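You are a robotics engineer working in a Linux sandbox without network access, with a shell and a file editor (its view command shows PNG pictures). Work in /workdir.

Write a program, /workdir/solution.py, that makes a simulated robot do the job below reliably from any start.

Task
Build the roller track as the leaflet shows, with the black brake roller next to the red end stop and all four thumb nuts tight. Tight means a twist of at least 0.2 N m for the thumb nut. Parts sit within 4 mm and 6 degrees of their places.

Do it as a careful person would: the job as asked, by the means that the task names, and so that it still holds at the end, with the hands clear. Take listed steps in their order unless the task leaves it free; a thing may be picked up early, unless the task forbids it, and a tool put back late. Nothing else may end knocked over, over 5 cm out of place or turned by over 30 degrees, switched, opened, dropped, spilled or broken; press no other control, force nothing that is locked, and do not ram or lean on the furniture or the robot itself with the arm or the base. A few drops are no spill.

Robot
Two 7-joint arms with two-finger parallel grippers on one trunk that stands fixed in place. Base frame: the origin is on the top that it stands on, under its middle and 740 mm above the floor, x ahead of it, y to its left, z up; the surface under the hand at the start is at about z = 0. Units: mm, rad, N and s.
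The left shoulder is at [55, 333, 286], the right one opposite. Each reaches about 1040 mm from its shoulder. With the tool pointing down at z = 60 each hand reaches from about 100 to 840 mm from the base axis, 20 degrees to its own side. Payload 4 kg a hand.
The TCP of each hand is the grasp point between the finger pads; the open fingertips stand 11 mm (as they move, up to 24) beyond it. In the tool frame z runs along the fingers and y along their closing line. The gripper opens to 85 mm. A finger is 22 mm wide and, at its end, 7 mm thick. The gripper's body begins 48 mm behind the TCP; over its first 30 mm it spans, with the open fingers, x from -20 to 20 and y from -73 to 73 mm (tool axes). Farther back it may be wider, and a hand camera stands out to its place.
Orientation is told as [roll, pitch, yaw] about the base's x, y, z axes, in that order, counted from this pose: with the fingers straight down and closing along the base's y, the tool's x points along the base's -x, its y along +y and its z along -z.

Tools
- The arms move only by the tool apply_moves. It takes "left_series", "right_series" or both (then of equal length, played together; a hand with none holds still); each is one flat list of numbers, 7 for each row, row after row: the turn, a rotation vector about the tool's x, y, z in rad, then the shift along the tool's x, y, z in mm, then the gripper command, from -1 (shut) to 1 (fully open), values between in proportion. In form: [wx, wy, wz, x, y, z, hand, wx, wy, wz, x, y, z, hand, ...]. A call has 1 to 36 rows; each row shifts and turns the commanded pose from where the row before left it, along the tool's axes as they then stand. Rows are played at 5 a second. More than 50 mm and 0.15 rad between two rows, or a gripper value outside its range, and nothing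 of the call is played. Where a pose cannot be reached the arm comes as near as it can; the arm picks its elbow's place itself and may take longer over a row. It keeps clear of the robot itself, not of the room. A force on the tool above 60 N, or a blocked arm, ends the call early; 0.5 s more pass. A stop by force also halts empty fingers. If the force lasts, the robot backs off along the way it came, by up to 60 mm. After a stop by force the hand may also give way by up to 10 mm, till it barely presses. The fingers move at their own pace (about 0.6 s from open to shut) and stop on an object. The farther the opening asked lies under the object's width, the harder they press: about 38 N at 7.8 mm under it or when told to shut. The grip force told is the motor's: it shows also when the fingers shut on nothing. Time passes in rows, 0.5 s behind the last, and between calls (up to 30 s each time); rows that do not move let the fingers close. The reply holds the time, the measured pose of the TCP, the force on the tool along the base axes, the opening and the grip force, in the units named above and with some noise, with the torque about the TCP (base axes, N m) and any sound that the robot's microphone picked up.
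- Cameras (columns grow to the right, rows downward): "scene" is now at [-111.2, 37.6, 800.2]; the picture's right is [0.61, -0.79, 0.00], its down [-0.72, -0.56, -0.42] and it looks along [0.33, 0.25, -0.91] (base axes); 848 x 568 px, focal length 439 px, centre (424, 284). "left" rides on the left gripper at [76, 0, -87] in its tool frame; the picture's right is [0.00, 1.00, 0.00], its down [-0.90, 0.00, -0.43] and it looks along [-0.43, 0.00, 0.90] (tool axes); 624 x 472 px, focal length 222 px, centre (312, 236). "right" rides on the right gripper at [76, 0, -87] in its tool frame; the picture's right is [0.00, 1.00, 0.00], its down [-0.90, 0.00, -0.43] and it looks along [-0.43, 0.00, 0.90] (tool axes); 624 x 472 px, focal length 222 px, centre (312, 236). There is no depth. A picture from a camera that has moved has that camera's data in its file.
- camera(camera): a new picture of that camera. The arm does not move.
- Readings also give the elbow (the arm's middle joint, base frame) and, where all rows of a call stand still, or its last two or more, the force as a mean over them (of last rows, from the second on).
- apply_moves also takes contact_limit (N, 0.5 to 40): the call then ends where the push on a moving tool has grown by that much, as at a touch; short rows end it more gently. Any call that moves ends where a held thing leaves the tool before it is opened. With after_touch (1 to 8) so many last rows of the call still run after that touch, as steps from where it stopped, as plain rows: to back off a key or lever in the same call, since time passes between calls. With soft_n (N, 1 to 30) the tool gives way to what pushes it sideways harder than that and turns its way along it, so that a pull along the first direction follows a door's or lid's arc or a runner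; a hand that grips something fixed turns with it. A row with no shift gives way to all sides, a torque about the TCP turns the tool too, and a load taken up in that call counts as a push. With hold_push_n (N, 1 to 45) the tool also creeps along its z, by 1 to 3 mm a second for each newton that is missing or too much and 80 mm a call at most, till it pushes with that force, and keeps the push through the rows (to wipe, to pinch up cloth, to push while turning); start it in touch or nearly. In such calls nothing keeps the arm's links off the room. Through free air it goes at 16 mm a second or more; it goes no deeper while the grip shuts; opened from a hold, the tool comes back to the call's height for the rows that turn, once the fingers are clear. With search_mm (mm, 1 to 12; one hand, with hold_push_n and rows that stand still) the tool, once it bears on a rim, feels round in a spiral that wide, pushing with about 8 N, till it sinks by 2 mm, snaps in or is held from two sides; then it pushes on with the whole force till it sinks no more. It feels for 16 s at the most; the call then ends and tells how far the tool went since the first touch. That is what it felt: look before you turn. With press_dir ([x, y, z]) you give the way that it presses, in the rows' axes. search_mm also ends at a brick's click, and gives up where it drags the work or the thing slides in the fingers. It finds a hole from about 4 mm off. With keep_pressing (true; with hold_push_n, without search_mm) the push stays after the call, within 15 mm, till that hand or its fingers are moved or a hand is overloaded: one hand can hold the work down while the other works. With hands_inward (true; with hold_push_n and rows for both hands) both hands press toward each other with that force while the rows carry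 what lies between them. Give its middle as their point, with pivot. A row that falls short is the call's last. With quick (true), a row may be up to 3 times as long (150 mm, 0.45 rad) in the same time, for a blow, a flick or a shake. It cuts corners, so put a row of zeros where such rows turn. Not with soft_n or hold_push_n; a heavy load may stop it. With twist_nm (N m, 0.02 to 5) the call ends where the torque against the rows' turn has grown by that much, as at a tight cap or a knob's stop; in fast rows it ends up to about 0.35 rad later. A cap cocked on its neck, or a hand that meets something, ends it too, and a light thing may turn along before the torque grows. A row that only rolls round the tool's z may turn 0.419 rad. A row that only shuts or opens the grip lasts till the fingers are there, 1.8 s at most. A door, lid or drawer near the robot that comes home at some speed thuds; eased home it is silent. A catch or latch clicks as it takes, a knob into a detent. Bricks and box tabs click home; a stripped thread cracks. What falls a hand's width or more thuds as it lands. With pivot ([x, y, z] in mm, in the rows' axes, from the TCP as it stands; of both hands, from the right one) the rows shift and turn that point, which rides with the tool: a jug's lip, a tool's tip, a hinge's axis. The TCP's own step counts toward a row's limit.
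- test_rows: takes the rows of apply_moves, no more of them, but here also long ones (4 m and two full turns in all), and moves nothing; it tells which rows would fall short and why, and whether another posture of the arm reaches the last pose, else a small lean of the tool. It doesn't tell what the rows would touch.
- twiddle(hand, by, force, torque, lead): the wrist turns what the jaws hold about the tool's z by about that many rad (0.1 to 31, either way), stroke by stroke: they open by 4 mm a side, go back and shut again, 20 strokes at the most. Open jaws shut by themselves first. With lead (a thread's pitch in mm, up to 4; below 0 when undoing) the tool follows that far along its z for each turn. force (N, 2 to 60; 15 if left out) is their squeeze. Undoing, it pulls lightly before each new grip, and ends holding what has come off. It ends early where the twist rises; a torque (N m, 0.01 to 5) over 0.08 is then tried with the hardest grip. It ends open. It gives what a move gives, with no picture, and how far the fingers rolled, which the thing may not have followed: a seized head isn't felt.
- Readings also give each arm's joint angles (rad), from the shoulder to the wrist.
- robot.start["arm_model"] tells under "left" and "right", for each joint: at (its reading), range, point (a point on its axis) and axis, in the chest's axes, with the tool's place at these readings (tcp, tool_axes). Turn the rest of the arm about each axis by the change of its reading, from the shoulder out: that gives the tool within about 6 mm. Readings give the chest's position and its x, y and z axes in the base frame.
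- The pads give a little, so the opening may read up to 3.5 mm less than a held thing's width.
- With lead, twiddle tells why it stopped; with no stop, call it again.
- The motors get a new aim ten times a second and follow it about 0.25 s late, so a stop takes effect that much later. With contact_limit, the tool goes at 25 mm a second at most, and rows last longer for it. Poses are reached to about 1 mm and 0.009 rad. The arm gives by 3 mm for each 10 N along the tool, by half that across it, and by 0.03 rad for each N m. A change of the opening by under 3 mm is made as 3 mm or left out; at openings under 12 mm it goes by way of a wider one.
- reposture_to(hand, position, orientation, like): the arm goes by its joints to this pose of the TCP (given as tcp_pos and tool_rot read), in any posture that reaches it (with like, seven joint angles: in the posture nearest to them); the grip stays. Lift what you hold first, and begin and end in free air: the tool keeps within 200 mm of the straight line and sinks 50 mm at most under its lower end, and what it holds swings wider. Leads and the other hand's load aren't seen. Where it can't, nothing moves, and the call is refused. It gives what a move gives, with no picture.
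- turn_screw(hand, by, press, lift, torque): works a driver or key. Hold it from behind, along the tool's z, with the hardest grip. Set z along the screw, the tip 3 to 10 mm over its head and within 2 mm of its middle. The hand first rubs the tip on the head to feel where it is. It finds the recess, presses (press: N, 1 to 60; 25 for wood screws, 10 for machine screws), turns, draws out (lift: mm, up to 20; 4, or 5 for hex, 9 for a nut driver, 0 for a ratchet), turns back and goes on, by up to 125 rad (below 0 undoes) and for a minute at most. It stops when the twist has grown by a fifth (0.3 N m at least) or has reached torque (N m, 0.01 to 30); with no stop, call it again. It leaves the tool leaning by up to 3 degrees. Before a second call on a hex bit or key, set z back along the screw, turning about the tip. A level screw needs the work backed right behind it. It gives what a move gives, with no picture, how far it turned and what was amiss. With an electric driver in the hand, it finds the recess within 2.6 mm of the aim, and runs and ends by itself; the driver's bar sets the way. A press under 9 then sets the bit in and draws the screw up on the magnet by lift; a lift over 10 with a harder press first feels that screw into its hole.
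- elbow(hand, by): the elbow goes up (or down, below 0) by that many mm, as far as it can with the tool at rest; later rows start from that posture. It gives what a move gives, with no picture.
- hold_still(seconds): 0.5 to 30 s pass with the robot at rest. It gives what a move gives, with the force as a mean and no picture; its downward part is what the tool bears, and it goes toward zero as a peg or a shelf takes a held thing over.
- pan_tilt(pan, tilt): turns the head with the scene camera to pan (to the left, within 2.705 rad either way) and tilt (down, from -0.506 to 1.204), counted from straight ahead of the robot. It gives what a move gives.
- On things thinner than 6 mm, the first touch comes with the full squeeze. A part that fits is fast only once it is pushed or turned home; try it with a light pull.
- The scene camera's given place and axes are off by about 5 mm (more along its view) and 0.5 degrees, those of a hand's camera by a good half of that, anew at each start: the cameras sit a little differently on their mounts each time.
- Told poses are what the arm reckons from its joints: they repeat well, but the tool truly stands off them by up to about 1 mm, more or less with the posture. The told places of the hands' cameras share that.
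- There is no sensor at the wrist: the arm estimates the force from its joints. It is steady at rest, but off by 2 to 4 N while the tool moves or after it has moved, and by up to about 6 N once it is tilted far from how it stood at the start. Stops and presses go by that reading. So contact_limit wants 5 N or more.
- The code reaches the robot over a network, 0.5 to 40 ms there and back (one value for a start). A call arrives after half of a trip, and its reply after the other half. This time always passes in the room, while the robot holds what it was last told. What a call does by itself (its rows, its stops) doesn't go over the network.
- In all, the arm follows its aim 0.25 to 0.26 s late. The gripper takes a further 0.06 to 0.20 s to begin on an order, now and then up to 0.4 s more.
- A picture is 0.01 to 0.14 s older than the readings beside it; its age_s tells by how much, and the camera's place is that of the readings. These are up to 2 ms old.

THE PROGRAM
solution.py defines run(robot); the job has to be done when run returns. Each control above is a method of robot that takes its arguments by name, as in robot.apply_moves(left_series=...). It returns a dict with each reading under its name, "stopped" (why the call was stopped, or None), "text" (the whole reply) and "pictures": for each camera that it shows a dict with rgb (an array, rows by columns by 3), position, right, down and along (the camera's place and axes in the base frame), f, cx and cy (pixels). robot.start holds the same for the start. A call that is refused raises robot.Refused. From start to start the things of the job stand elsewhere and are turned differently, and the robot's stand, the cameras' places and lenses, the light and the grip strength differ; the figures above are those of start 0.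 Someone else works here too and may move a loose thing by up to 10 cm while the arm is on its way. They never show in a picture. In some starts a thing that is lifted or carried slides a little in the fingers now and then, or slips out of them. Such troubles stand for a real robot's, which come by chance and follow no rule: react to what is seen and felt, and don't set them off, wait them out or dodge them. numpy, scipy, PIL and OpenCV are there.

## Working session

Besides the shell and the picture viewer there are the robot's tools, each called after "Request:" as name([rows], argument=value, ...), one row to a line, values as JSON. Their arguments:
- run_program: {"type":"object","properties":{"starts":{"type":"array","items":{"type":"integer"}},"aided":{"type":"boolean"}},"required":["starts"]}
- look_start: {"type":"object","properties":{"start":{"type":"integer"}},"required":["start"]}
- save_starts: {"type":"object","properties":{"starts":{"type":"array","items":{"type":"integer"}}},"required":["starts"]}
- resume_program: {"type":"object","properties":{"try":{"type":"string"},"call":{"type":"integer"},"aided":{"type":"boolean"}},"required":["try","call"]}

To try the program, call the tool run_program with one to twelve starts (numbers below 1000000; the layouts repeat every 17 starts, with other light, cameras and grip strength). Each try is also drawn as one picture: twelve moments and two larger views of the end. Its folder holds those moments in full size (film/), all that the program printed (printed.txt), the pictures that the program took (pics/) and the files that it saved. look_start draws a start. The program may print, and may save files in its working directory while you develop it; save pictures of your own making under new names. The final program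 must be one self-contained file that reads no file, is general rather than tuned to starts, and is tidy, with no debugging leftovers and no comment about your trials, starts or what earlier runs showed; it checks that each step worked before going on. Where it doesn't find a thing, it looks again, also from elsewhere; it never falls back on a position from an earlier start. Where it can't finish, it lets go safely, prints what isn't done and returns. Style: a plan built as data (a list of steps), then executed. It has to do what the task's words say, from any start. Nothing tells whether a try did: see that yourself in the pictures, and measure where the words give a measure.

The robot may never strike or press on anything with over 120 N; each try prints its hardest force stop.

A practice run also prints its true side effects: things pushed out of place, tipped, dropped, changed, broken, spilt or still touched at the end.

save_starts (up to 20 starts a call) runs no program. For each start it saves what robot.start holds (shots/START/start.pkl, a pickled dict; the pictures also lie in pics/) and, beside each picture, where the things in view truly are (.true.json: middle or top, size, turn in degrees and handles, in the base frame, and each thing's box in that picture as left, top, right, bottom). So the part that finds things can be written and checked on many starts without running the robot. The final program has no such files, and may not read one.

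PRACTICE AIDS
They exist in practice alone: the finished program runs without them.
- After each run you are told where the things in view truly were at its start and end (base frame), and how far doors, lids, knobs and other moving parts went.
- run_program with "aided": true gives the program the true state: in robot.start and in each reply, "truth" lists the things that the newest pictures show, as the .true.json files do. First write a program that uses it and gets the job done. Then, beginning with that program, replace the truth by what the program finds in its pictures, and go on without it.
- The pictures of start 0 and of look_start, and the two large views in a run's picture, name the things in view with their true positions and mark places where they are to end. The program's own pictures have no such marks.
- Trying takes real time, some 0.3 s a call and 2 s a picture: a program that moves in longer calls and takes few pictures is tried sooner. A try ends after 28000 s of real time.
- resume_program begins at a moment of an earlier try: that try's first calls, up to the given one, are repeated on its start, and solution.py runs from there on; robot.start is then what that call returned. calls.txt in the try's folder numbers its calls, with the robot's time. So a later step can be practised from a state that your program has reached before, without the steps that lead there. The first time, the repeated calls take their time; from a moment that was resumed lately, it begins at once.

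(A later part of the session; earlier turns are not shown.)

View /workdir/runs/012_start13/film.png

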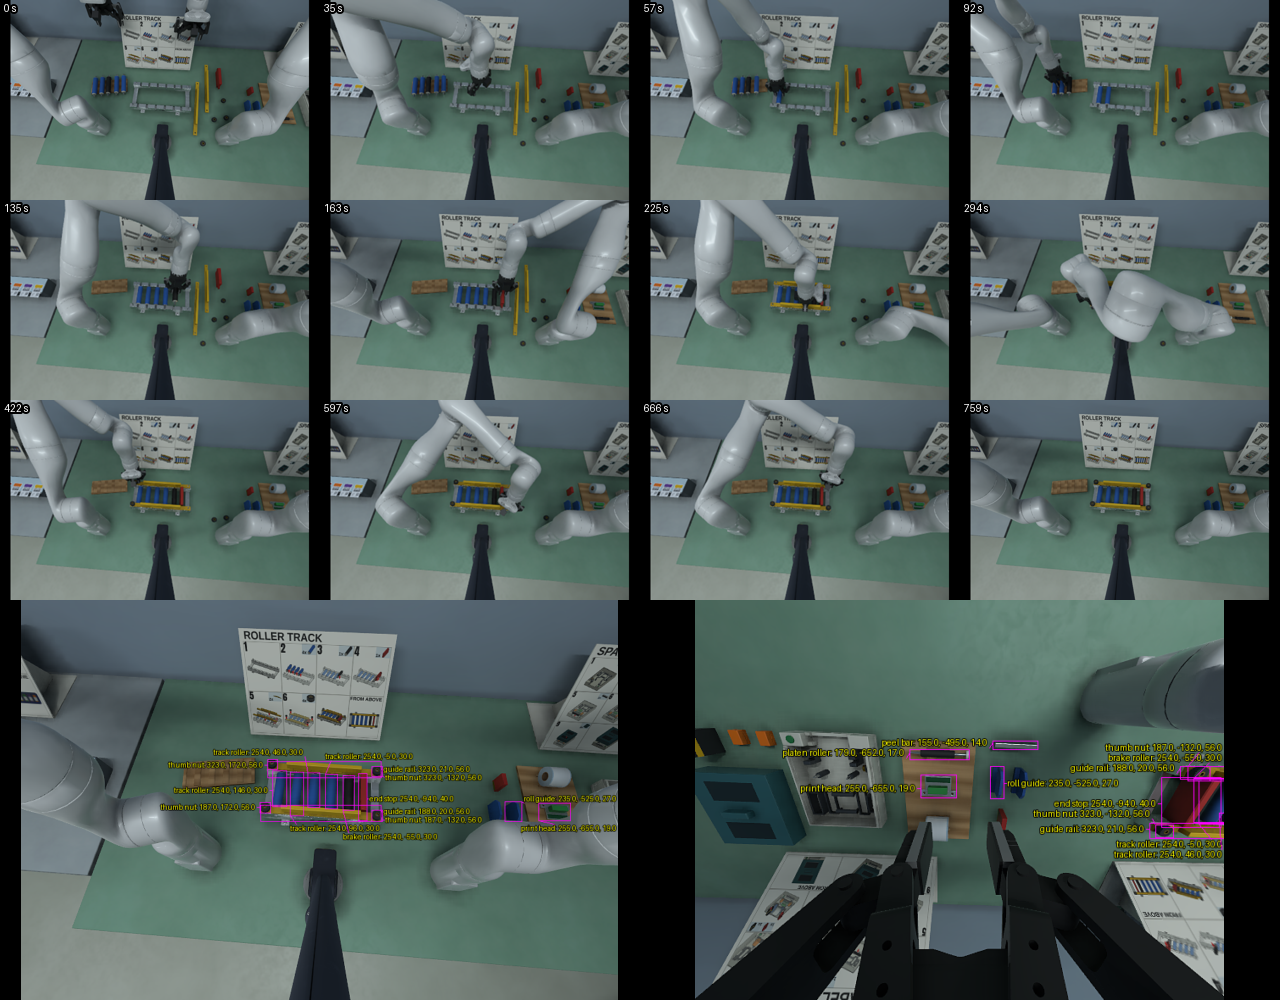

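```bash
cd /workdir && cut -c1-210 runs/012_start13/log.txt | sed -n '150,330p' | grep -v "pic \|^   find.*  \.$"
```

```text
   find brake roller 0.79 [310.3 337.5  21.6   9.7  -0. ] err [ 0.3 -0.5 -0.4] 0.7 .
   choose left -0.89 [ 310.3  337.5   21.6 -170.3    0. ] lean -0.2 off -4 relay False
   [104 apply l 11 t=126.9]  [313.4 337.7 108.9] w 33.6 0.1 F [ 1.5 -1.1  0.1] Tz 0.04 
   find brake roller 0.79 [310.4 338.2  22.1   9.7   0. ] err [0.4 0.2 0.1] 0.7 .
   choose left -1.05 [ 310.4  338.2   22.1 -170.3   -0. ] lean -0.2 off -4 relay False
   [107 apply l 2 t=128.1]  [313.7 338.9  72.7] w 33.6 0.1 F [ 0.8 -0.3 -0.1] Tz 0.32 
   [108 apply l 7 t=130.0] {'contact_limit': 12} [313.4 338.9  39.1] w 33.6 0.2 F [ 1.  -0.5  1.1] Tz 0.25 
   [109 apply l 1 t=130.9]  [313.5 338.9  39.3] w 27.2 35.5 F [ 1.2 -0.9  1.6] Tz 0.26 
   [110 apply l 18 t=135.1]  [259.4 -54.4 115.4] w 27.2 36.4 F [ 1.   0.2 -1.1] Tz 0.33 
   measure_load [  0.9  -0.3  17.2   0.1 186.5   0.2] err [1.9 0.9 0.4] 0.1
   seat_in [-0.1 -0.3  0.2  0.   0.   1.3]
   [112 apply l 2 t=136.8]  [259.1 -54.8  74.5] w 27.2 35.3 F [ 1.6 -0.9 -0.9] Tz 0.24 
   [113 apply l 3 t=137.9]  [256.8 -54.6  76.5] w 27.2 35.2 F [ 1.4  0.  -0.7] Tz 0.14 
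   [114 apply l 7 t=139.8] {'contact_limit': 12} [257.6 -55.   47.3] w 27.2 36.1 F [3.1 0.4 5.9] Tz 0.27 
   [115 apply l 1 t=141.6]  [257.4 -55.   47.1] w 33.6 0.1 F [ 0.3 -0.8  0.3] Tz 0.23 
   [116 apply l 4 t=142.9]  [255.9 -54.5 108.3] w 33.6 0.0 F [ 1.4  0.9 -0.3] Tz 0.25 
   seat_in [-0.2  0.2  0.2  0.   0.   1.4]
   seated fit the brake roller [-1.1 -0.7  0.4 -0.   2.5  1.5] err [0.  0.  0.4] 0.2
== 7 fit the end stop call 117 t=142.9 cpu=14
   find end stop 0.82 [ 403.2 -323.    26.    -1.2   -0. ] err [-6.8 -0.  -0. ] -0.2 .
   [119 apply l 21 t=149.1]  [167.6 608.4 339.5] w 33.6 0.1 F [ 0.7 -1.1 -1.1] Tz 0.14 
   choose right -0.80 [ 403.2 -323.    26.   178.8    0. ] lean -0.0 off 0 relay False
   [121 apply r 27 t=155.0]  [ 402.9 -322.4  108.6] w 28.3 0.1 F [ 2.8 -1.8 -0.3] Tz 0.19 
   find end stop 0.88 [ 409.3 -323.1   25.8   -1.2   -0. ] err [-0.7 -0.1 -0.2] -0.2 .
   test right hand would fall short: row 7 (row 7: joint 1 at its end (1 is at the shoulder); short by 35.0 mm and 0.0 rad; another posture of the arm reaches the last pose)
   choose right -1.93 [ 409.3 -323.1   25.8  178.8    0. ] lean -0.2 off -4 relay False
   [125 apply r 2 t=156.3]  [ 412.4 -323.1   88.2] w 28.3 0.0 F [ 0.1 -0.4 -0.4] Tz 0.04 
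   [126 apply r 7 t=158.2] {'contact_limit': 12} [ 412.9 -322.7   55.2] w 28.3 0.1 F [ 0.5 -1.5  0.2] Tz 0.08 
   [127 apply r 1 t=159.1]  [ 412.6 -322.7   55. ] w 16.0 35.6 F [-0.2 -1.5  0.4] Tz 0.13 
   [128 apply r 13 t=162.2]  [258.  -94.5 139.6] w 16.0 35.6 F [ 1.2 -0.9 -0.4] Tz 0.11 
   measure_load [  2.6   0.   29.    1.  189.8  -0.7] err [-0.3 -0.5 -0.4] 0.1
   seat_in [-0.3 -1.3  0.3  0.   0.  -0.4]
   [130 apply r 2 t=163.4]  [257.4 -95.8  99.3] w 16.0 35.3 F [ 1.6 -0.2 -0.8] Tz 0.32 
   [131 apply r 7 t=165.4] {'contact_limit': 12} [256.8 -95.1  69. ] w 16.0 35.7 F [ 1.8 -0.1  5.7] Tz 0.25 
   [132 apply r 1 t=167.1]  [256.6 -95.1  69. ] w 28.0 0.1 F [0.9 0.  0.6] Tz 0.26 
   [133 apply r 3 t=168.2]  [257.9 -96.3 108.6] w 28.0 0.0 F [ 0.8 -1.4  0.4] Tz -0.12 
   seat_in [-0.1 -0.4  0.1  0.   0.   0.3]
   seated fit the end stop [-3.5 -1.  -1.   0.  -4.8  1.9] err [-2.3 -0.2 -1.1] 0.2
== 8 fit guide rail 1 call 134 t=168.2 cpu=16
   find guide rail 0.80 [ 216.6 -187.6   15.5   -3.5   -0. ] err [-0.4 -0.6 -0.5] 0.5; 0.51 [ 316.3 -251.7   15.2  178.2   -0. ] err [-34.7   0.3  -0.8] 0.2 .
   test right hand would fall short: row 8 (row 8: joint 1, 7 at its end (1 is at the shoulder); short by 31.0 mm and 0.0 rad; another posture of the arm reaches the last pose)
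   test right hand would fall short: row 7, 8 (row 7: joint 1, 7 at its end (1 is at the shoulder); short by 8.0 mm and 0.052 rad; another posture of the arm reaches the last pose)
   test right hand would fall short: row 7, 8 (row 7: joint 1, 7 at its end (1 is at the shoulder); short by 14.0 mm and 0.122 rad; another posture of the arm reaches the last pose)
   test right hand would fall short: row 8 (row 8: joint 1, 7 at its end (1 is at the shoulder); short by 5.0 mm and 0.0 rad; another posture of the arm reaches the last pose)
   test right hand would fall short: row 7, 8, 9 (row 7: joint 1 at its end (1 is at the shoulder); short by 16.0 mm and 0.087 rad; another posture of the arm reaches the last pose)
   test right hand would fall short: row 7, 8 (row 7: joint 1, 7 at its end (1 is at the shoulder); short by 29.0 mm and 0.244 rad; another posture of the arm reaches the last pose)
   test right hand would fall short: row 8 (row 8: joint 1, 7 at its end (1 is at the shoulder); short by 5.0 mm and 0.0 rad; another posture of the arm reaches the last pose)
   [142 apply r 17 t=173.0]  [ 170.3 -609.9  340. ] w 28.0 0.0 F [ 1.8 -0.8 -0.4] Tz 0.05 
   choose left -0.88 [ 216.6 -187.6   15.5  176.5    0. ] lean -0.0 off -30 relay False
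   [144 apply l 24 t=178.4]  [ 247.3 -189.7  107.2] w 23.5 0.0 F [0.4 0.  0. ] Tz 0.19 
   find guide rail 0.95 [ 217.  -186.2   16.   176.5    0. ] err [-0.   0.8  0. ] 0.5; 0.47 [ 236.  -247.1   15.9  178.     0. ] err [ 19.  -60.1  -0.1] 2.0 .
   choose left -2.42 [ 217.  -186.2   16.   176.5    0. ] lean -0.0 off -30 relay False
   [147 apply l 2 t=179.8]  [ 248.1 -188.7   65.3] w 23.5 0.2 F [ 0.2 -0.6 -0.3] Tz 0.33 
   [148 apply l 6 t=181.5] {'contact_limit': 12} [ 248.6 -187.6   36.1] w 23.5 0.0 F [-0.3 -0.4 -0.1] Tz 0.36 
   [149 apply l 1 t=182.6]  [ 248.7 -187.6   37. ] w 12.0 35.5 F [ 0.4 -1.6 -0.4] Tz 0.21 
   [150 apply l 18 t=186.7]  [300.8  -8.7 120. ] w 12.0 36.1 F [ 0.3 -0.2 -1.8] Tz 0.16 
   measure_load [-30.   -0.1  20.4   0.1  -6.2  -1.1] err [-0.3 -0.6  0.8] 0.5
   seat_in [ 0.2 -0.1  0.3  0.   0.   1.7]
   [152 apply l 2 t=187.8]  [325.1  -8.3 101.1] w 12.0 35.4 F [ 0.7 -0.3 -0.6] Tz 0.33 
   [153 apply l 3 t=188.9]  [323.3  -9.8 103.9] w 12.0 35.9 F [ 0.5 -0.7 -1.3] Tz 0.3 
   [154 apply l 3 t=190.0]  [324.4  -9.3 104.1] w 12.0 35.7 F [ 0.3 -0.4 -1.4] Tz 0.19 
   [155 apply l 3 t=191.2]  [323.6  -9.4 103.5] w 12.0 36.0 F [ 0.4  0.  -1.4] Tz 0.2 
   [156 apply l 3 t=192.3]  [324.   -9.7 104.1] w 12.0 35.7 F [ 0.8 -0.8 -2.4] Tz 0.21 
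   [157 apply l 6 t=194.3] {'contact_limit': 12} [323.4 -10.5  79.8] w 12.0 35.9 F [-0.2 -1.6 -1.5] Tz 0.16 stopped in row 6 (left hand): the force on the tool changed by as much as was asked; the commanded pos
   [158 apply l 1 t=195.2]  [324.4  -9.3  79.9] w 24.1 0.1 F [ 0.  -1.9 -0.1] Tz 0.15 
   [159 apply l 2 t=196.1]  [324.4  -9.3 114.9] w 24.1 0.0 F [-0.7 -0.3 -0.7] Tz 0.12 
   seat_in [0.5 0.3 0.6 0.  0.  1.7]
   seated fit guide rail 1 [-1.2 -0.6  2.8 -0.   8.2  1.1] err [0.4 1.1 2.7] 0.2
== 9 fit guide rail 2 call 160 t=196.1 cpu=17
   find guide rail 0.47 [ 236.  -247.1   15.9  178.     0. ] err [-115.     4.9   -0.1] -0.0 .
   choose left -0.38 [ 236.  -247.1   15.9  178.     0. ] lean -0.0 off -30 relay False
   [162 apply l 13 t=199.7]  [ 267.4 -247.5  110.9] w 24.1 0.1 F [-0.3  0.1 -0.4] Tz 0.06 
   find guide rail 0.62 [ 282.2 -248.8   16.   178.1   -0. ] err [-68.8   3.2   0. ] 0.1 .
   choose left -1.41 [ 282.2 -248.8   16.   178.1   -0. ] lean -0.0 off -30 relay False
   [165 apply l 3 t=201.3]  [ 313.9 -248.7  110.3] w 24.1 0.1 F [ 1.1 -0.5 -1. ] Tz 0.28 
   find guide rail 0.88 [ 350.7 -251.1   16.   178.1   -0. ] err [-0.3  0.9 -0. ] 0.1 .
   choose left -2.12 [ 350.7 -251.1   16.   178.1   -0. ] lean -0.0 off -30 relay False
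   [168 apply l 3 t=202.8]  [ 382.  -250.6  110.3] w 24.1 0.0 F [ 0.4 -0.8  0. ] Tz 0.14 
   find guide rail 0.91 [ 350.8 -251.4   16.   178.1   -0. ] err [-0.2  0.6 -0. ] 0.1 .
   choose left -2.22 [ 350.8 -251.4   16.   178.1   -0. ] lean -0.0 off -30 relay False
   [171 apply l 2 t=204.2]  [ 382.3 -251.7   68.9] w 24.1 0.0 F [ 1.6 -0.1  0. ] Tz 0.2 
   [172 apply l 3 t=205.3]  [ 380.7 -251.9   68.9] w 24.1 0.1 F [ 0.3  0.1 -0.4] Tz 0.05 
   [173 apply l 7 t=207.2] {'contact_limit': 12} [ 381.  -251.8   35.6] w 24.1 0.1 F [ 1.3 -0.4  1.3] Tz 0.28 
   [174 apply l 1 t=208.3]  [ 380.9 -251.6   36.6] w 12.0 35.5 F [1.3 0.1 1. ] Tz 0.31 
   [175 apply l 18 t=212.5]  [210.8  -8.2 123.4] w 12.0 35.4 F [ 0.  -1.1 -2.9] Tz 0.13 
   measure_load [-30.1  -0.2  20.2   0.2   3.2  -2.8] err [-0.1  0.9  0.3] 0.3
   seat_in [ 0.5 -0.  -0.1  0.   0.   1.8]
   [177 apply l 2 t=213.5]  [186.4  -9.4 104.1] w 12.0 35.7 F [ 0.5 -0.3 -1.7] Tz 0.24 
   [178 apply l 3 t=214.6]  [186.4 -10.1 102. ] w 12.0 35.8 F [ 0.9 -0.1 -0.8] Tz 0.23 
   [179 apply l 3 t=215.7]  [185.3 -10.2 103.3] w 12.0 36.1 F [ 0.5 -0.6 -1.4] Tz 0.17 
   [180 apply l 3 t=216.8]  [186.   -9.7 102.9] w 12.0 35.8 F [ 1.3 -1.2 -0.8] Tz 0.33 
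   [181 apply l 6 t=218.6] {'contact_limit': 12} [186.6  -9.8  84.4] w 12.0 35.6 F [0.2 0.  2.3] Tz 0.33 stopped in row 6 (left hand): the force on the tool changed by as much as was asked; the commanded pose n
   [182 apply l 3 t=224.8] {'hold_push_n': 8, 'search_mm': 4, 'press_dir': [0.0019999986666669333, -0.0019999946666709335, 0.9999960000053334]} [188.7  -7.8  76.4] w 12.0 35.8 F [ 1.2 -0.6 -0.2] Tz 0.17 the lef
   [183 apply l 1 t=225.7]  [188.6  -7.8  76.3] w 24.1 0.1 F [ 1.  -0.8  0.2] Tz 0.21 
   [184 apply l 2 t=226.7]  [188.1  -7.2 111.5] w 24.1 0.0 F [-0.2 -0.7  0.3] Tz 0.03 
   seat_in [0. 0. 0. 0. 0. 0.]
   seated fit guide rail 2 [-1.4  1.8  3.  -0.   4.5  0.9] err [-0.2  2.1  2.9] 0.2
== 10 fit thumb nut 1 call 185 t=226.7 cpu=18
   find thumb nut 0.78 [ 265.1 -344.5    8.1    0.    -0. ] err [0.1 0.5 0.1] .
   choose left -0.87 [ 265.1 -344.5    8.1   67.5   -0. ] lean 0.2 off 4 relay False
   [187 apply l 9 t=229.4]  [ 267.  -340.9  108.7] w 36.1 0.0 F [ 1.3 -0.7 -0.8] Tz 0.25 
   find thumb nut 0.81 [ 161.5 -350.1    8.1    0.1   -0. ] err [0.5 0.9 0.1]; 0.78 [ 265.2 -344.2    8.1   -0.     0. ] err [0.2 0.8 0.1]; 0.80 [ 145.2 -282.3    8.1    0.2   -0. ] err [0.2 0.7 0.1]; 0.74 [  1
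   choose left -0.99 [ 265.2 -344.2    8.1   67.5    0. ] lean 0.2 off 4 relay False
   [190 apply l 2 t=230.6]  [ 266.6 -341.1   53.4] w 36.1 0.0 F [-0.3  0.7  0.7] Tz 0.14 
   [191 apply l 5 t=232.1] {'contact_limit': 12} [ 266.5 -341.    28.8] w 36.1 0.1 F [-0.3 -0.9  1.6] Tz 0.19 
   [192 apply l 1 t=233.2]  [ 266.6 -341.    28.8] w 26.9 35.5 F [-0.1 -0.9  1.8] Tz 0.22 
   [193 apply l 19 t=237.7]  [187.4 171.3 114.8] w 26.9 35.8 F [0.2 0.3 0.2] Tz 0.26 
   measure_load [  -0.2   -0.2   20.9   -0.2 -209.2   -0. ] err [-0.3  0.6  0.3]
   seat_in [0. 0. 0. 0. 0. 0.]
   [195 apply l 1 t=238.8]  [187.6 171.1  94.9] w 26.9 36.0 F [1.8 0.1 1.1] Tz 0.31 
   [196 apply l 3 t=240.0]  [190.6 171.   96.5] w 26.9 36.1 F [2.  0.7 0.9] Tz 0.06 
   [197 apply l 3 t=241.1]  [189.4 171.4  95.1] w 26.9 35.8 F [0.5 0.  1.8] Tz 0.27 
   [198 apply l 3 t=242.2] {'contact_limit': 12} [190.5 171.4  83.2] w 26.9 35.8 F [ 3.8  1.3 10.7] Tz 0.38 
   [199 apply l 1 t=243.6]  [190.5 171.5  83.1] w 35.6 0.1 F [ 0.3 -0.2  1.5] Tz 0.38 
   [200 apply l 2 t=244.5]  [189.3 171.4 115.1] w 35.6 0.0 F [2.4 0.3 0.5] Tz 0.2 
   seated fit thumb nut 1 [-0.2  0.4  2.4  0.   0.  -0.2] err [-0.9  0.8  2.3]
== 11 tighten thumb nut 1 call 201 t=244.5 cpu=19
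   [202 apply l 20 t=249.1]  [166.  609.4 340.4] w 35.6 0.1 F [ 0.9 -1.5 -0.7] Tz 0.17 
   [203 apply r 31 t=258.9]  [184.1 172.4 109.5] w 36.1 0.0 F [ 1.9 -1.5 -1.9] Tz 0.03 
   seated tighten thumb nut 1 [ 1.   1.5  1.   0.  -0.  -0.1] err [ 0.2 -0.3  0.9]
   [205 apply r 1 t=259.8]  [185.8 171.5  98.3] w 36.1 0.0 F [ 0.7 -0.9  0.1] Tz 0.2 
   [206 apply r 3 t=260.9]  [187.9 171.1 101.5] w 36.1 0.0 F [1.  0.6 0.8] Tz 0.24 
   [207 apply r 6 t=262.6] {'contact_limit': 12} [186.1 171.5  74.8] w 36.1 0.2 F [ 1.8 -1.  -0.1] Tz 0.16 
   [208 apply r 27 t=271.9]  [187.8 170.4  74.1] w 25.2 35.6 F [ 3.8 -3.1  0.9] Tz 0.18 
   [209 apply r 1 t=273.6]  [187.7 170.6  74.2] w 36.1 0.1 F [ 0.1 -0.7  0. ] Tz 0.27 
   stroke 4.8 twist -0.09
   [210 apply r 28 t=283.1]  [187.6 170.8  74.1] w 25.2 35.6 F [3.1 0.  0.5] Tz 0.33 
   [211 apply r 1 t=284.8]  [187.6 170.8  74.1] w 36.1 0.0 F [-0.4 -1.2 -0.2] Tz 0.33 
   stroke 4.8 twist 0.00
   [212 apply r 28 t=294.2]  [187.9 170.4  73.7] w 24.9 35.8 F [ 2.3 -2.8  2.2] Tz 0.06 
   [213 apply r 1 t=295.1]  [185.5 171.5  74.7] w 35.6 0.2 F [ 0.1 -0.3  1.1] Tz 0.11 
   stroke 4.8 twist -0.05
   [214 apply r 28 t=304.4]  [187.7 170.7  74.2] w 25.2 36.0 F [ 4.9 -1.5 -0.3] Tz 0.0 
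   [215 apply r 1 t=305.8]  [187.6 170.8  74.2] w 36.1 0.0 F [ 2.2  1.1 -0.1] Tz 0.04 
   stroke 4.8 twist -0.04
   [216 apply r 28 t=315.2]  [187.9 170.5  73.8] w 25.2 35.4 F [ 4.1 -2.6  0.4] Tz 0.06 
   [217 apply r 1 t=316.3]  [185.8 171.4  75. ] w 36.1 0.2 F [-0.4  0.  -0.6] Tz 0.01 
   stroke 4.8 twist 0.05
   [218 apply r 28 t=325.6]  [187.9 170.8  73.7] w 25.2 35.7 F [ 4.6 -2.2 -0.1] Tz 0.01 
   [219 apply r 1 t=326.6]  [185.6 171.5  75. ] w 36.1 0.0 F [ 1.1 -1.  -0.6] Tz 0.04 
   stroke 4.8 twist -0.03
   [220 apply r 28 t=335.7]  [187.6 170.7  74.2] w 25.2 35.8 F [ 4.2 -1.3 -0.5] Tz 0.07 
   [221 apply r 1 t=337.3]  [187.6 170.8  74.2] w 36.1 0.0 F [ 0.7  0.5 -0.5] Tz 0.07 
   stroke 4.8 twist 0.00
   [222 apply r 25 t=345.6]  [187.5 171.3  74.1] w 26.3 36.0 F [ 5.4  1.2 -0.6] Tz -0.03 
   [223 apply r 1 t=346.5]  [185.9 171.2  75.1] w 36.1 0.0 F [ 0.4 -0.8  0.3] Tz -0.01 
   stroke 4.1 twist -0.02
   [224 apply r 12 t=350.8]  [187.1 171.7  75.2] w 25.2 35.7 F [ 3.8 -0.8  2.2] Tz 0.22 
   [225 apply r 1 t=351.7]  [185.9 171.6  75.1] w 36.4 0.1 F [ 1.7 -0.7 -0.4] Tz -0.01 
   stroke 0.9 twist 0.23
   [226 apply r 5 t=353.6]  [186.  171.5  75. ] w 26.9 35.2 F [ 1.2 -0.7  1.7] Tz 0.47 
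```

```bash
cd /workdir && cut -c1-200 runs/012_start13/log.txt | sed -n '330,700p' | grep -v "pic \|^   find.*  \.$\|apply"; grep -n "stopped\|reach" runs/012_start*/log.txt | cut -c1-330
```

```text
   stroke 0.6 twist 0.28
   stroke 0.6 twist 0.27
   stroke 0.6 twist 0.05
   stroke 0.6 twist 0.02
   stroke 0.6 twist 0.34
   seated tighten thumb nut 1 [ 0.1  2.5 -3.3  0.   0.   0.2] err [1.2 0.5 2.6]
== 12 fit thumb nut 2 call 238 t=370.0 cpu=19
   find thumb nut 0.81 [ 161.5 -350.1    8.1    0.1   -0. ] err [0.5 0.9 0.1]; 0.80 [ 145.2 -282.3    8.1    0.2   -0. ] err [0.2 0.7 0.1]; 0.74 [  11.  -214.7    8.     0.1   -0. ] err [-1.   1.3  0.
   choose left -0.40 [  11.  -214.7    8.   -44.9   -0. ] lean -0.0 off 0 relay False
   find thumb nut 0.75 [  12.6 -215.     8.1    0.1    0. ] err [0.6 1.  0.1] .
   choose left -1.60 [  12.6 -215.     8.1  -44.9    0. ] lean -0.0 off 0 relay False
   measure_load [-1.  -0.1 20.1 -0.1 -1.   0. ] err [ 0.1  0.4 -0.4]
   seat_in [0. 0. 0. 0. 0. 0.]
   seated fit thumb nut 2 [ 0.3 -1.8  1.1 -0.   0.  -0.1] err [-1.1  0.6  1. ]
== 13 tighten thumb nut 2 call 255 t=399.0 cpu=21
   seated tighten thumb nut 2 [ 0.3 -1.8  1.1 -0.   0.  -0.1] err [-1.1  0.6  1. ]
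   stroke 4.8 twist -0.01
   stroke 4.8 twist 0.10
   stroke 4.8 twist 0.03
   stroke 4.8 twist -0.02
   stroke 4.8 twist 0.10
   stroke 4.8 twist 0.01
   stroke 4.8 twist 0.03
   stroke 4.1 twist -0.01
   stroke 0.9 twist 0.56
   stroke 0.6 twist 0.36
   seated tighten thumb nut 2 [ 1.7 -0.7 -3.4 -0.  -0.   0.7] err [-0.  -0.8  2.5]
== 14 fit thumb nut 3 call 282 t=492.7 cpu=21
   find thumb nut 0.81 [ 161.5 -350.1    8.1    0.1   -0. ] err [0.5 0.9 0.1]; 0.80 [ 145.2 -282.3    8.1    0.2   -0. ] err [0.2 0.7 0.1] .
   choose left -1.08 [ 145.2 -282.3    8.1 -157.3    0. ] lean -0.2 off -4 relay False
   find thumb nut 0.80 [ 145.3 -282.1    8.1   -0.5   -0. ] err [0.3 0.9 0.1]; 0.74 [ 161.5 -350.     8.1    0.4   -0. ] err [0.5 1.  0.1] .
   choose left -1.36 [ 145.3 -282.1    8.1 -158.     0. ] lean -0.2 off -4 relay False
   measure_load [  1.6  -0.1  21.    0.1 205.9  -0. ] err [1.  0.2 0.8]
   seat_in [0. 0. 0. 0. 0. 0.]
   seated fit thumb nut 3 [0.1 1.7 1.5 0.  0.  0.1] err [1.  0.6 1.4]
== 15 tighten thumb nut 3 call 299 t=516.0 cpu=22
   seated tighten thumb nut 3 [-0.1  1.7  1.7  0.   0.   0.5] err [1.  0.8 1.6]
   stroke 3.7 twist 0.03
   stroke 4.8 twist 0.01
   stroke 4.8 twist -0.15
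   stroke 4.8 twist -0.01
   stroke 4.8 twist 0.09
   stroke 4.8 twist -0.10
   stroke 4.8 twist 0.08
   stroke 4.8 twist 0.05
   stroke 0.9 twist 0.23
   stroke 0.6 twist 0.03
   stroke 0.6 twist 0.46
   seated tighten thumb nut 3 [ 0.8 -1.  -2.2 -0.  -0.  -0.4] err [-1.7 -0.1  3.7]
== 16 fit thumb nut 4 call 328 t=610.4 cpu=23
   find thumb nut 0.73 [ 161.9 -350.2    8.    -0.1    0. ] err [0.9 0.8 0. ] .
   choose left -0.58 [ 161.9 -350.2    8.  -157.6   -0. ] lean -0.2 off -4 relay False
   find thumb nut 0.80 [ 161.6 -349.8    8.1   -0.2   -0. ] err [0.6 1.2 0.1] .
   choose left -1.24 [ 161.6 -349.8    8.1 -157.7    0. ] lean -0.2 off -4 relay False
PRINT fit thumb nut 4: the fingers did not get the thumb nut
   find thumb nut 0.46 [ 129.8 -404.5    8.     0.    -0. ] err [0.8 0.5 0. ] .
   choose left 1.70 [ 129.8 -404.5    8.  -157.5    0. ] lean -0.4 off -7 relay False
   find thumb nut 0.78 [ 129.1 -404.3    8.1    0.    -0. ] err [0.1 0.7 0.1] .
   choose left 0.76 [ 129.1 -404.3    8.1 -157.5    0. ] lean -0.4 off -7 relay False
   measure_load [  2.1  -0.1  22.6  -0.  394.2   0. ] err [-0.8  0.3 -0.1]
   seat_in [0. 0. 0. 0. 0. 0.]
   seated fit thumb nut 4 [ 0.6  0.2  1.9 -0.   0.  -0.4] err [1.5 0.3 1.8]
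== 17 tighten thumb nut 4 call 352 t=636.1 cpu=23
   seated tighten thumb nut 4 [0.4 0.1 2.2 0.  0.  0.2] err [1.4 0.6 2.1]
   stroke 3.1 twist 0.10
   stroke 4.8 twist 0.11
   stroke 4.8 twist 0.10
   stroke 4.8 twist -0.01
   stroke 4.8 twist 0.12
   stroke 4.8 twist 0.11
   stroke 4.8 twist 0.08
   stroke 4.8 twist 0.07
   stroke 1.0 twist 0.00
   stroke 0.9 twist 0.51
   stroke 0.6 twist 0.10
   stroke 0.6 twist 0.34
   seated tighten thumb nut 4 [ 1.8 -0.9 -3.4 -0.  -0.  -0.3] err [ 0.4 -0.9  2.5]
== 18 check the track call 383 t=741.6 cpu=24
   seat_in [0. 0. 0. 0. 0. 0.]
   seated fit track roller 1 [-2.5  0.6 -0.6  0.  15.7  8.7] err [-1.8  0.4 -0.7] 0.6
   seat_in [0. 0. 0. 0. 0. 0.]
   seated fit track roller 2 [-2.1  0.5 -1.   0.   8.9  3.1] err [-1.3  0.3 -1. ] 0.3
   seat_in [0. 0. 0. 0. 0. 0.]
   seated fit track roller 3 [-1.7  0.3 -1.1  0.   3.1  1.2] err [-0.8  0.1 -1.2] 0.2
   seat_in [0. 0. 0. 0. 0. 0.]
   seated fit track roller 4 [-1.3 -1.1 -1.7  0.  -1.9  4.2] err [-0.2 -0.3 -1.8] 0.4
   seat_in [0. 0. 0. 0. 0. 0.]
   seated fit the brake roller [-1.8 -1.2 -0.9 -0.  -7.2  4.4] err [-0.7 -0.5 -1. ] 0.4
   seat_in [0. 0. 0. 0. 0. 0.]
   seated fit the end stop [-2.1 -0.9 -1.8 -0.1 21.2 -5.5] err [-0.9 -1.1 -1.9] -0.2
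   seat_in [0. 0. 0. 0. 0. 0.]
   seated fit guide rail 1 [ 0.  -1.   2.7 -0.   9.2  1.7] err [-0.  -0.1  2.6] 0.2
   seat_in [0. 0. 0. 0. 0. 0.]
   seated fit guide rail 2 [-0.2  0.2 -1.  -0.1 -3.2  2.3] err [-1.8  0.8 -1.1] 0.2
   seated fit thumb nut 1 [ 1.6  2.  -3.5  0.  -0.  -0. ] err [ 0.7 -0.9  2.4]
   seated fit thumb nut 2 [ 1.7 -1.5 -3.  -0.  -0.   0.4] err [-0.8 -0.8  2.9]
   seated fit thumb nut 3 NONE err [-0.7  0.6  5.9]
   seated fit thumb nut 4 [-2.  -1.2 -3.4  0.   0.   0. ] err [0.1 2.9 2.5]
   seated fit thumb nut 3 NONE err [-0.7  0.6  5.9]
   seated fit thumb nut 3 [-1.3  0.4 -1.8  0.   0.  -0.6] err [-0.3  2.   4.1]
PRINT The track is built.
END 390 758.8
runs/012_start0/log.txt:67:   [48 apply l 7 t=70.5] {'contact_limit': 12} [309.6 495.3  66.8] w 27.3 37.7 F [-1.6 -1.9  2.1] Tz -0.05 stopped in row 6 (left hand): the force on the tool changed by as much as was asked; the commanded pose now lies on the row's line, as far along as the tool got
runs/012_start0/log.txt:68:   [49 apply l 3 t=76.5] {'hold_push_n': 8, 'search_mm': 4, 'press_dir': [-0.06295833376952302, -0.006986056040888646, 0.9979917049905567]} [308.1 495.1  54.7] w 26.7 37.7 F [-1.   0.2  4.2] Tz 0.1 the left tool went since the first touch: [-1.8, -0.1, -12.3] | stopped in row 3 (left hand): it sank and
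runs/012_start0/log.txt:146:   [100 apply l 7 t=121.8] {'contact_limit': 12} [308.2 495.5  65.3] w 26.7 38.0 F [-1.1  0.6 -1.4] Tz 0.08 stopped in row 7 (left hand): the force on the tool changed by as much as was asked; the commanded pose now lies on the row's line, as far along as the tool got
runs/012_start0/log.txt:147:   [101 apply l 3 t=126.5] {'hold_push_n': 8, 'search_mm': 4, 'press_dir': [-0.07692393372001734, 0.0019940725994588406, 0.9970349703473329]} [309.1 494.9  55.2] w 26.7 38.0 F [-0.6  0.8 -0.5] Tz 0.08 the left tool went since the first touch: [0.8, -0.9, -6.0] | stopped in row 3 (left hand): it sank a
runs/012_start13/log.txt:100:   [69 apply l 7 t=85.1] {'contact_limit': 12} [306.9 381.3  49.7] w 33.6 0.0 F [ 1.1 -1.1  1.8] Tz 0.2 stopped in row 7 (left hand): the force on the tool changed by as much as was asked; the commanded pose now lies on the row's line, as far along as the tool got
runs/012_start13/log.txt:187:   test right hand would fall short: row 7 (row 7: joint 1 at its end (1 is at the shoulder); short by 35.0 mm and 0.0 rad; another posture of the arm reaches the last pose)
runs/012_start13/log.txt:205:   test right hand would fall short: row 8 (row 8: joint 1, 7 at its end (1 is at the shoulder); short by 31.0 mm and 0.0 rad; another posture of the arm reaches the last pose)
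runs/012_start13/log.txt:206:   test right hand would fall short: row 7, 8 (row 7: joint 1, 7 at its end (1 is at the shoulder); short by 8.0 mm and 0.052 rad; another posture of the arm reaches the last pose)
runs/012_start13/log.txt:207:   test right hand would fall short: row 7, 8 (row 7: joint 1, 7 at its end (1 is at the shoulder); short by 14.0 mm and 0.122 rad; another posture of the arm reaches the last pose)
runs/012_start13/log.txt:208:   test right hand would fall short: row 8 (row 8: joint 1, 7 at its end (1 is at the shoulder); short by 5.0 mm and 0.0 rad; another posture of the arm reaches the last pose)
runs/012_start13/log.txt:209:   test right hand would fall short: row 7, 8, 9 (row 7: joint 1 at its end (1 is at the shoulder); short by 16.0 mm and 0.087 rad; another posture of the arm reaches the last pose)
runs/012_start13/log.txt:210:   test right hand would fall short: row 7, 8 (row 7: joint 1, 7 at its end (1 is at the shoulder); short by 29.0 mm and 0.244 rad; another posture of the arm reaches the last pose)
runs/012_start13/log.txt:211:   test right hand would fall short: row 8 (row 8: joint 1, 7 at its end (1 is at the shoulder); short by 5.0 mm and 0.0 rad; another posture of the arm reaches the last pose)
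runs/012_start13/log.txt:230:   [157 apply l 6 t=194.3] {'contact_limit': 12} [323.4 -10.5  79.8] w 12.0 35.9 F [-0.2 -1.6 -1.5] Tz 0.16 stopped in row 6 (left hand): the force on the tool changed by as much as was asked; the commanded pose now lies on the row's line, as far along as the tool got
runs/012_start13/log.txt:264:   [181 apply l 6 t=218.6] {'contact_limit': 12} [186.6  -9.8  84.4] w 12.0 35.6 F [0.2 0.  2.3] Tz 0.33 stopped in row 6 (left hand): the force on the tool changed by as much as was asked; the commanded pose now lies on the row's line, as far along as the tool got
runs/012_start13/log.txt:265:   [182 apply l 3 t=224.8] {'hold_push_n': 8, 'search_mm': 4, 'press_dir': [0.0019999986666669333, -0.0019999946666709335, 0.9999960000053334]} [188.7  -7.8  76.4] w 12.0 35.8 F [ 1.2 -0.6 -0.2] Tz 0.17 the left tool went since the first touch: [1.9, 2.1, -8.0] | stopped in row 3 (left hand): it sank
runs/012_start13/log.txt:438:   [295 apply l 4 t=508.3] {'contact_limit': 12} [ 188.6 -131.5   90.6] w 26.9 35.7 F [ 0.7 -1.7  2.1] Tz 0.14 stopped in row 4 (left hand): the force on the tool changed by as much as was asked; the commanded pose now lies on the row's line, as far along as the tool got
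runs/012_start13/log.txt:439:   [296 apply l 3 t=514.0] {'hold_push_n': 8, 'search_mm': 4, 'press_dir': [0.20062906530545938, -0.004898315986850734, 0.9796550334965621]} [ 190.8 -131.3   83.6] w 26.9 35.5 F [ 0.6 -0.6  2.5] Tz 0.17 the left tool went since the first touch: [2.2, 0.3, -6.9] | stopped in row 3 (left hand): it sank
runs/012_start5/log.txt:93:   [63 apply l 7 t=79.0] {'contact_limit': 12} [257.3 545.8  65.8] w 26.7 26.4 F [-3.1 -0.2 -2.4] Tz -0.04 stopped in row 7 (left hand): the force on the tool changed by as much as was asked; the commanded pose now lies on the row's line, as far along as the tool got
runs/012_start5/log.txt:94:   [64 apply l 3 t=83.6] {'hold_push_n': 8, 'search_mm': 4, 'press_dir': [-0.048980394187159174, -0.0019975981486289166, 0.998797742582004]} [257.1 545.6  55.3] w 26.7 26.6 F [-1.6  0.5  0.3] Tz -0.04 the left tool went since the first touch: [-0.5, -0.7, -6.4] | stopped in row 3 (left hand): it sank a
runs/012_start5/log.txt:121:   [82 apply l 7 t=99.9] {'contact_limit': 12} [258.4 546.2  70. ] w 26.7 27.0 F [-0.4 -1.4 -2. ] Tz -0.06 stopped in row 6 (left hand): the force on the tool changed by as much as was asked; the commanded pose now lies on the row's line, as far along as the tool got
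runs/012_start5/log.txt:122:   [83 apply l 3 t=104.0] {'hold_push_n': 8, 'search_mm': 4, 'press_dir': [-0.10779017041000746, -0.00198834600743631, 0.9941716781537966]} [257.1 544.9  55.2] w 26.7 27.1 F [-0.8  0.1 -1.5] Tz -0.02 the left tool went since the first touch: [-1.3, -1.3, -13.9] | stopped in row 3 (left hand): it sank 
```

```bash
cd /workdir && cut -c1-230 runs/012_start0/log.txt | sed -n '20,100p' | grep -v "^   find.*  \.$"; echo; grep "calibrate\|measure_load\|seated" runs/012_start5/log.txt | cut -c1-200
```

```text
   [17 apply l 15 t=33.5]  [369.8 369.  150. ] w 85.3 0.0 F [ 0.3 -0.3 -0.6] Tz 0.06 
   [18 pic left]
   calibrate [304.9 371.4  -0.2 -90.1   0. ] [ 2.2 -1.2 -4.   0.1  0.9  3.1] [ 1.4 -0.9  3.7 -5.  -5.   1.7] leaflets [524.  394.5   0.    0.    0. ] [ 524. -516.    0.    0.    0.]
== 2 fit track roller 1 call 18 t=33.5 cpu=4
   find track roller 0.49 [260.9 630.   18.1  27.6  -0. ] err [-7.1 -2.  -3.9] -0.4 .
   choose left -0.71 [ 260.9  630.    18.1 -152.4    0. ] lean -0.0 off 0 relay False
   [20 apply l 21 t=40.9]  [260.4 629.9 110.4] w 33.5 0.1 F [ 0.2 -0.1  0.7] Tz 0.14 
   [21 pic left]
   find track roller 0.81 [268.9 633.1  22.   27.4  -0. ] err [0.9 1.1 0. ] -0.6; 0.77 [207.3 749.2  19.6  27.6  -0. ] err [-0.7  2.2 -2.4] -0.4; 0.72 [247.9 671.5  18.7  27.5   0. ] err [-0.1  1.5 -3.3] -0.5; 0.67 [185.6 790.8  1
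   choose left -2.02 [ 268.9  633.1   22.  -152.6    0. ] lean -0.0 off 0 relay False
   [23 apply l 2 t=42.3]  [269.  633.2  72.8] w 33.5 0.1 F [-0.1  0.6  0.5] Tz 0.06 
   [24 apply l 7 t=44.2] {'contact_limit': 12} [269.2 632.6  38.1] w 33.5 0.0 F [ 0.8 -1.9  2.3] Tz 0.13 
   [25 apply l 1 t=45.3]  [268.5 633.5  37.8] w 27.3 37.9 F [ 1.2 -0.2  2.4] Tz 0.05 
   [26 apply l 10 t=47.9]  [305.1 496.6 116.2] w 27.3 37.3 F [-0.3  0.6  0.8] Tz 0.06 
   [27 pic left]
   measure_load [-2.3 -0.1 17.5  0.1 -6.6  1.3] err [-1.1 -0.3 -1.3] -0.4
   seat_in [ 0.3 -0.5  0.1  0.   0.  -0.5]
   [28 apply l 2 t=50.2]  [307.6 496.8  77.1] w 27.3 37.7 F [-0.1 -0.4 -0.8] Tz 0.29 
   [29 apply l 3 t=51.3]  [307.8 495.2  76.3] w 27.3 37.8 F [ 1.   1.4 -1.1] Tz 0.2 
   [30 apply l 7 t=53.2] {'contact_limit': 12} [307.7 495.4  46.1] w 27.3 37.3 F [-0.5  0.8  2.2] Tz 0.13 
   [31 apply l 1 t=54.1]  [308.2 495.4  45.1] w 33.2 0.0 F [-0.3  0.8  0.5] Tz 0.11 
   [32 apply l 4 t=55.5]  [308.  495.3 109.9] w 33.2 0.1 F [-0.4 -0.7  0. ] Tz 0.1 
   [33 pic left]
   seat_in [ 0.3 -0.5  0.2  0.   0.   0.1]
   seated fit track roller 1 NONE err [-0.9  1.4 -0.2] -0.1
PRINT fit track roller 1: the track roller is not in its seat
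   [34 apply l 1 t=56.9]  [308.  495.3 110. ] w 40.5 0.1 F [-0.3 -0.6 -0.1] Tz 0.11 
   [35 apply l 2 t=58.0]  [307.5 495.  145.4] w 40.5 0.1 F [-1.6 -0.1 -0.7] Tz 0.0 
   [36 pic left]
   find track roller 0.78 [309.5 496.3  37.1   0.5   3.3] err [3.5 1.3 7.1] 0.5; 0.38 [188.6 788.7  20.4  27.7   0. ] err [ 0.6  3.7 -1.6] -0.3; 0.41 [205.9 753.5  24.6  27.5  -0. ] err [-2.1  6.5  2.6] -0.5; 0.76 [247.1 674.6  19
   choose left -6.86 [ 309.5  496.3   37.1 -179.5   -3.3] lean -0.0 off 0 relay False
   [38 apply l 2 t=59.4]  [308.9 497.  110.4] w 33.2 0.0 F [-0.3  0.6  0.7] Tz 0.26 
   [39 pic left]
   find track roller 0.74 [310.1 496.5  37.4   0.7   4.4] err [4.1 1.5 7.4] 0.7; 0.41 [204.9 755.9  26.2  27.5  -0. ] err [-3.1  8.9  4.2] -0.5; 0.75 [245.9 677.6  18.2  27.    0. ] err [-2.1  6.6 -3.8] 0.0; 0.33 [177.  799.9  13.
   choose left -6.69 [ 310.1  496.5   37.4 -179.3   -4.4] lean -0.0 off 0 relay False
   seat_in [ 0.2 -0.3  0.1  0.   0.  -0.4]
   seated fit track roller 1 NONE err [-0.9  1.4 -0.2] -0.1
   [41 apply l 1 t=61.0]  [309.8 496.8  87.3] w 33.2 0.0 F [-0.5  0.1 -0.3] Tz 0.11 
   [42 apply l 7 t=63.0] {'contact_limit': 12} [308.7 497.1  54.3] w 33.2 0.0 F [0.5 0.4 1.2] Tz 0.25 
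   [43 apply l 1 t=63.9]  [308.4 495.8  54.2] w 27.5 37.7 F [-0.1 -2.1  2.7] Tz 0.22 
   [44 apply l 6 t=66.3]  [305.9 496.  116.2] w 27.5 38.2 F [-1.1  0.3 -0.3] Tz 0.14 
   [45 pic left]
   measure_load [ -7.5  -0.   25.8   0.4 -54.    9.3] err [-3.6  0.2 -1.6] 1.0
   seat_in [ 0.5 -0.6 -0.   0.   0.  -0.4]
   [46 apply l 2 t=67.6]  [312.1 495.   85.5] w 27.5 38.3 F [-0.1 -0.4 -1.3] Tz 0.13 
   [47 apply l 3 t=68.7]  [311.3 496.5  84.7] w 27.5 37.7 F [-0.3 -0.9 -0.6] Tz 0.05 
   [48 apply l 7 t=70.5] {'contact_limit': 12} [309.6 495.3  66.8] w 27.3 37.7 F [-1.6 -1.9  2.1] Tz -0.05 stopped in row 6 (left hand): the force on the tool changed by as much as was asked; the commanded pose now lies on the row
   [49 apply l 3 t=76.5] {'hold_push_n': 8, 'search_mm': 4, 'press_dir': [-0.06295833376952302, -0.006986056040888646, 0.9979917049905567]} [308.1 495.1  54.7] w 26.7 37.7 F [-1.   0.2  4.2] Tz 0.1 the left tool went since the fir
   [50 apply l 1 t=78.0]  [308.1 495.1  54.6] w 34.0 0.1 F [-0.7 -0.1  1.7] Tz 0.08 
   [51 apply l 3 t=79.1]  [307.7 494.9 109.3] w 34.0 0.0 F [ 0.  -0.5  0.4] Tz 0.09 
   [52 pic left]
   seat_in [ 0.1 -0.5  0.3  0.   0.   0.7]
   seated fit track roller 1 NONE err [ 1.1  1.4 -0.2] -0.1
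PRINT fit track roller 1: the track roller is not in its seat
   [53 apply l 1 t=80.3]  [307.7 494.9 109.4] w 40.8 0.2 F [ 0.  -0.5  0.5] Tz 0.08 
   [54 apply l 2 t=81.2]  [308.3 495.  144. ] w 40.8 0.0 F [-0.6  0.8 -0.7] Tz -0.11 
   [55 pic left]
   find track roller 0.69 [307.6 496.   41.6   0.3   3.2] err [ 3.6  1.  11.6] 0.3; 0.43 [186.5 790.8  18.7  28.   -0. ] err [-1.5  5.8 -3.3] 0.0; 0.39 [205.9 753.7  25.   27.6  -0. ] err [-2.1  6.7  3. ] -0.4; 0.74 [247.  674.8  
   choose left -6.61 [ 307.6  496.    41.6 -179.7   -3.2] lean -0.0 off 0 relay False
   [57 apply l 2 t=82.7]  [307.  495.5 109.2] w 34.0 0.1 F [-0.3  0.2  0.4] Tz 0.21 
   [58 pic left]
   find track roller 0.69 [307.3 495.8  38.3   0.9   4.7] err [3.3 0.8 8.3] 0.9; 0.75 [246.2 677.1  18.6  27.2  -0. ] err [-1.8  6.1 -3.4] 0.2; 0.41 [205.1 755.2  26.7  27.5  -0. ] err [-2.9  8.2  4.7] -0.5; 0.34 [177.6 799.3  13.
   choose left -6.49 [ 307.3  495.8   38.3 -179.1   -4.7] lean -0.0 off 0 relay False
   seat_in [ 0.3 -0.7  0.2  0.   0.  -0.2]
   seated fit track roller 1 NONE err [ 1.1  1.4 -0.2] -0.1
   [60 apply l 1 t=83.9]  [306.4 495.7  88.1] w 34.0 0.0 F [1.  0.4 0.7] Tz 0.03 
   [61 apply l 7 t=85.8] {'contact_limit': 12} [306.  495.2  54. ] w 34.0 0.1 F [ 0.8 -0.7 -0.1] Tz 0.18 
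   [62 apply l 1 t=86.7]  [306.1 495.2  54.1] w 27.3 37.6 F [ 0.6 -0.6 -0.3] Tz 0.16 
   [63 apply l 6 t=88.4]  [305.2 496.4 116.3] w 27.3 37.2 F [0.2 1.5 0.5] Tz 0.3 
   [64 pic left]
   measure_load [ -6.8  -0.1  24.9   0.3 -69.1  12.2] err [-2.6  0.6 -1.6] 2.2
   seat_in [ 0.1 -0.5  0.1  0.   0.   0.5]
   [65 apply l 2 t=89.6]  [310.3 495.4  84.2] w 27.3 38.0 F [ 0.4  0.1 -1.1] Tz 0.25 
   [66 apply l 7 t=91.5] {'contact_limit': 12} [309.7 495.7  54.1] w 27.3 37.5 F [-4.5  0.9  3.3] Tz 0.17 
   [67 apply l 1 t=93.3]  [309.7 495.7  54.1] w 33.2 0.0 F [-0.1  0.5  1.4] Tz 0.13 
   [68 apply l 3 t=94.4]  [310.7 495.7 109.3] w 33.2 0.1 F [ 0.4  1.  -0.1] Tz 0.08 
   [69 pic left]
   seat_in [ 0.2 -0.2  0.1  0.   0.  -0.4]
   seated fit track roller 1 NONE err [-0.9  1.4 -0.2] -0.1
PRINT fit track roller 1: the track roller is not in its seat

   calibrate [254.4 420.1  -0.1 -90.    0. ] [-0.   0.3 -1.6 -3.5  4.8  2.3] [ 0.1 -0.3 -4.2  2.8 -2.5  2. ] leaflets [405.5 468.    0.    4.    0. ] [ 476. -468.    0.    0.    0.]
   measure_load [-2.9 -0.4 19.1 -0.  -7.4  0.6] err [-1.3  0.9 -2.4] -0.2
   seated fit track roller 1 NONE err [-1.7 -0.9 -0.1] 0.0
   seated fit track roller 1 NONE err [-1.7 -0.9 -0.1] 0.0
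   measure_load [  -3.7   -0.4   24.8   -1.1 -129.6    8. ] err [ 1.   0.6 -2. ] 1.6
   seated fit track roller 1 NONE err [ 0.3 -0.9 -0.1] 0.0
   seated fit track roller 1 NONE err [ 0.3 -0.9 -0.1] 0.0
   measure_load [ -5.3  -0.2  27.3   0.4 -54.    7.2] err [-2.8  0.5 -2.6] 0.5
   seated fit track roller 1 NONE err [-0.7  0.1 -0.1] 0.0
   seated fit track roller 1 NONE err [-0.7  0.1 -0.1] 0.0
   measure_load [  -6.1   -0.4   26.1   -0.1 -102.1   13.3] err [-1.7  0.1 -2. ] 2.3
   seated fit track roller 1 NONE err [ 0.3  0.1 -0.1] 0.0
   seated fit track roller 1 NONE err [ 0.3  0.1 -0.1] 0.0
   measure_load [ -3.6  -0.4  27.9  -0.3 -98.5   2.9] err [ 0.7  0.6 -1.6] 1.9
   seated fit track roller 1 NONE err [-0.7  0.1 -0.1] 0.0
   seated fit track roller 1 NONE err [-0.7  0.1 -0.1] 0.0
   measure_load [  -4.4   -0.3   26.7   -0.5 -140.5    9.8] err [ 0.7 -0.2 -1.6] 2.5
   seated fit track roller 1 NONE err [-0.7  0.1 -0.1] 0.0
```

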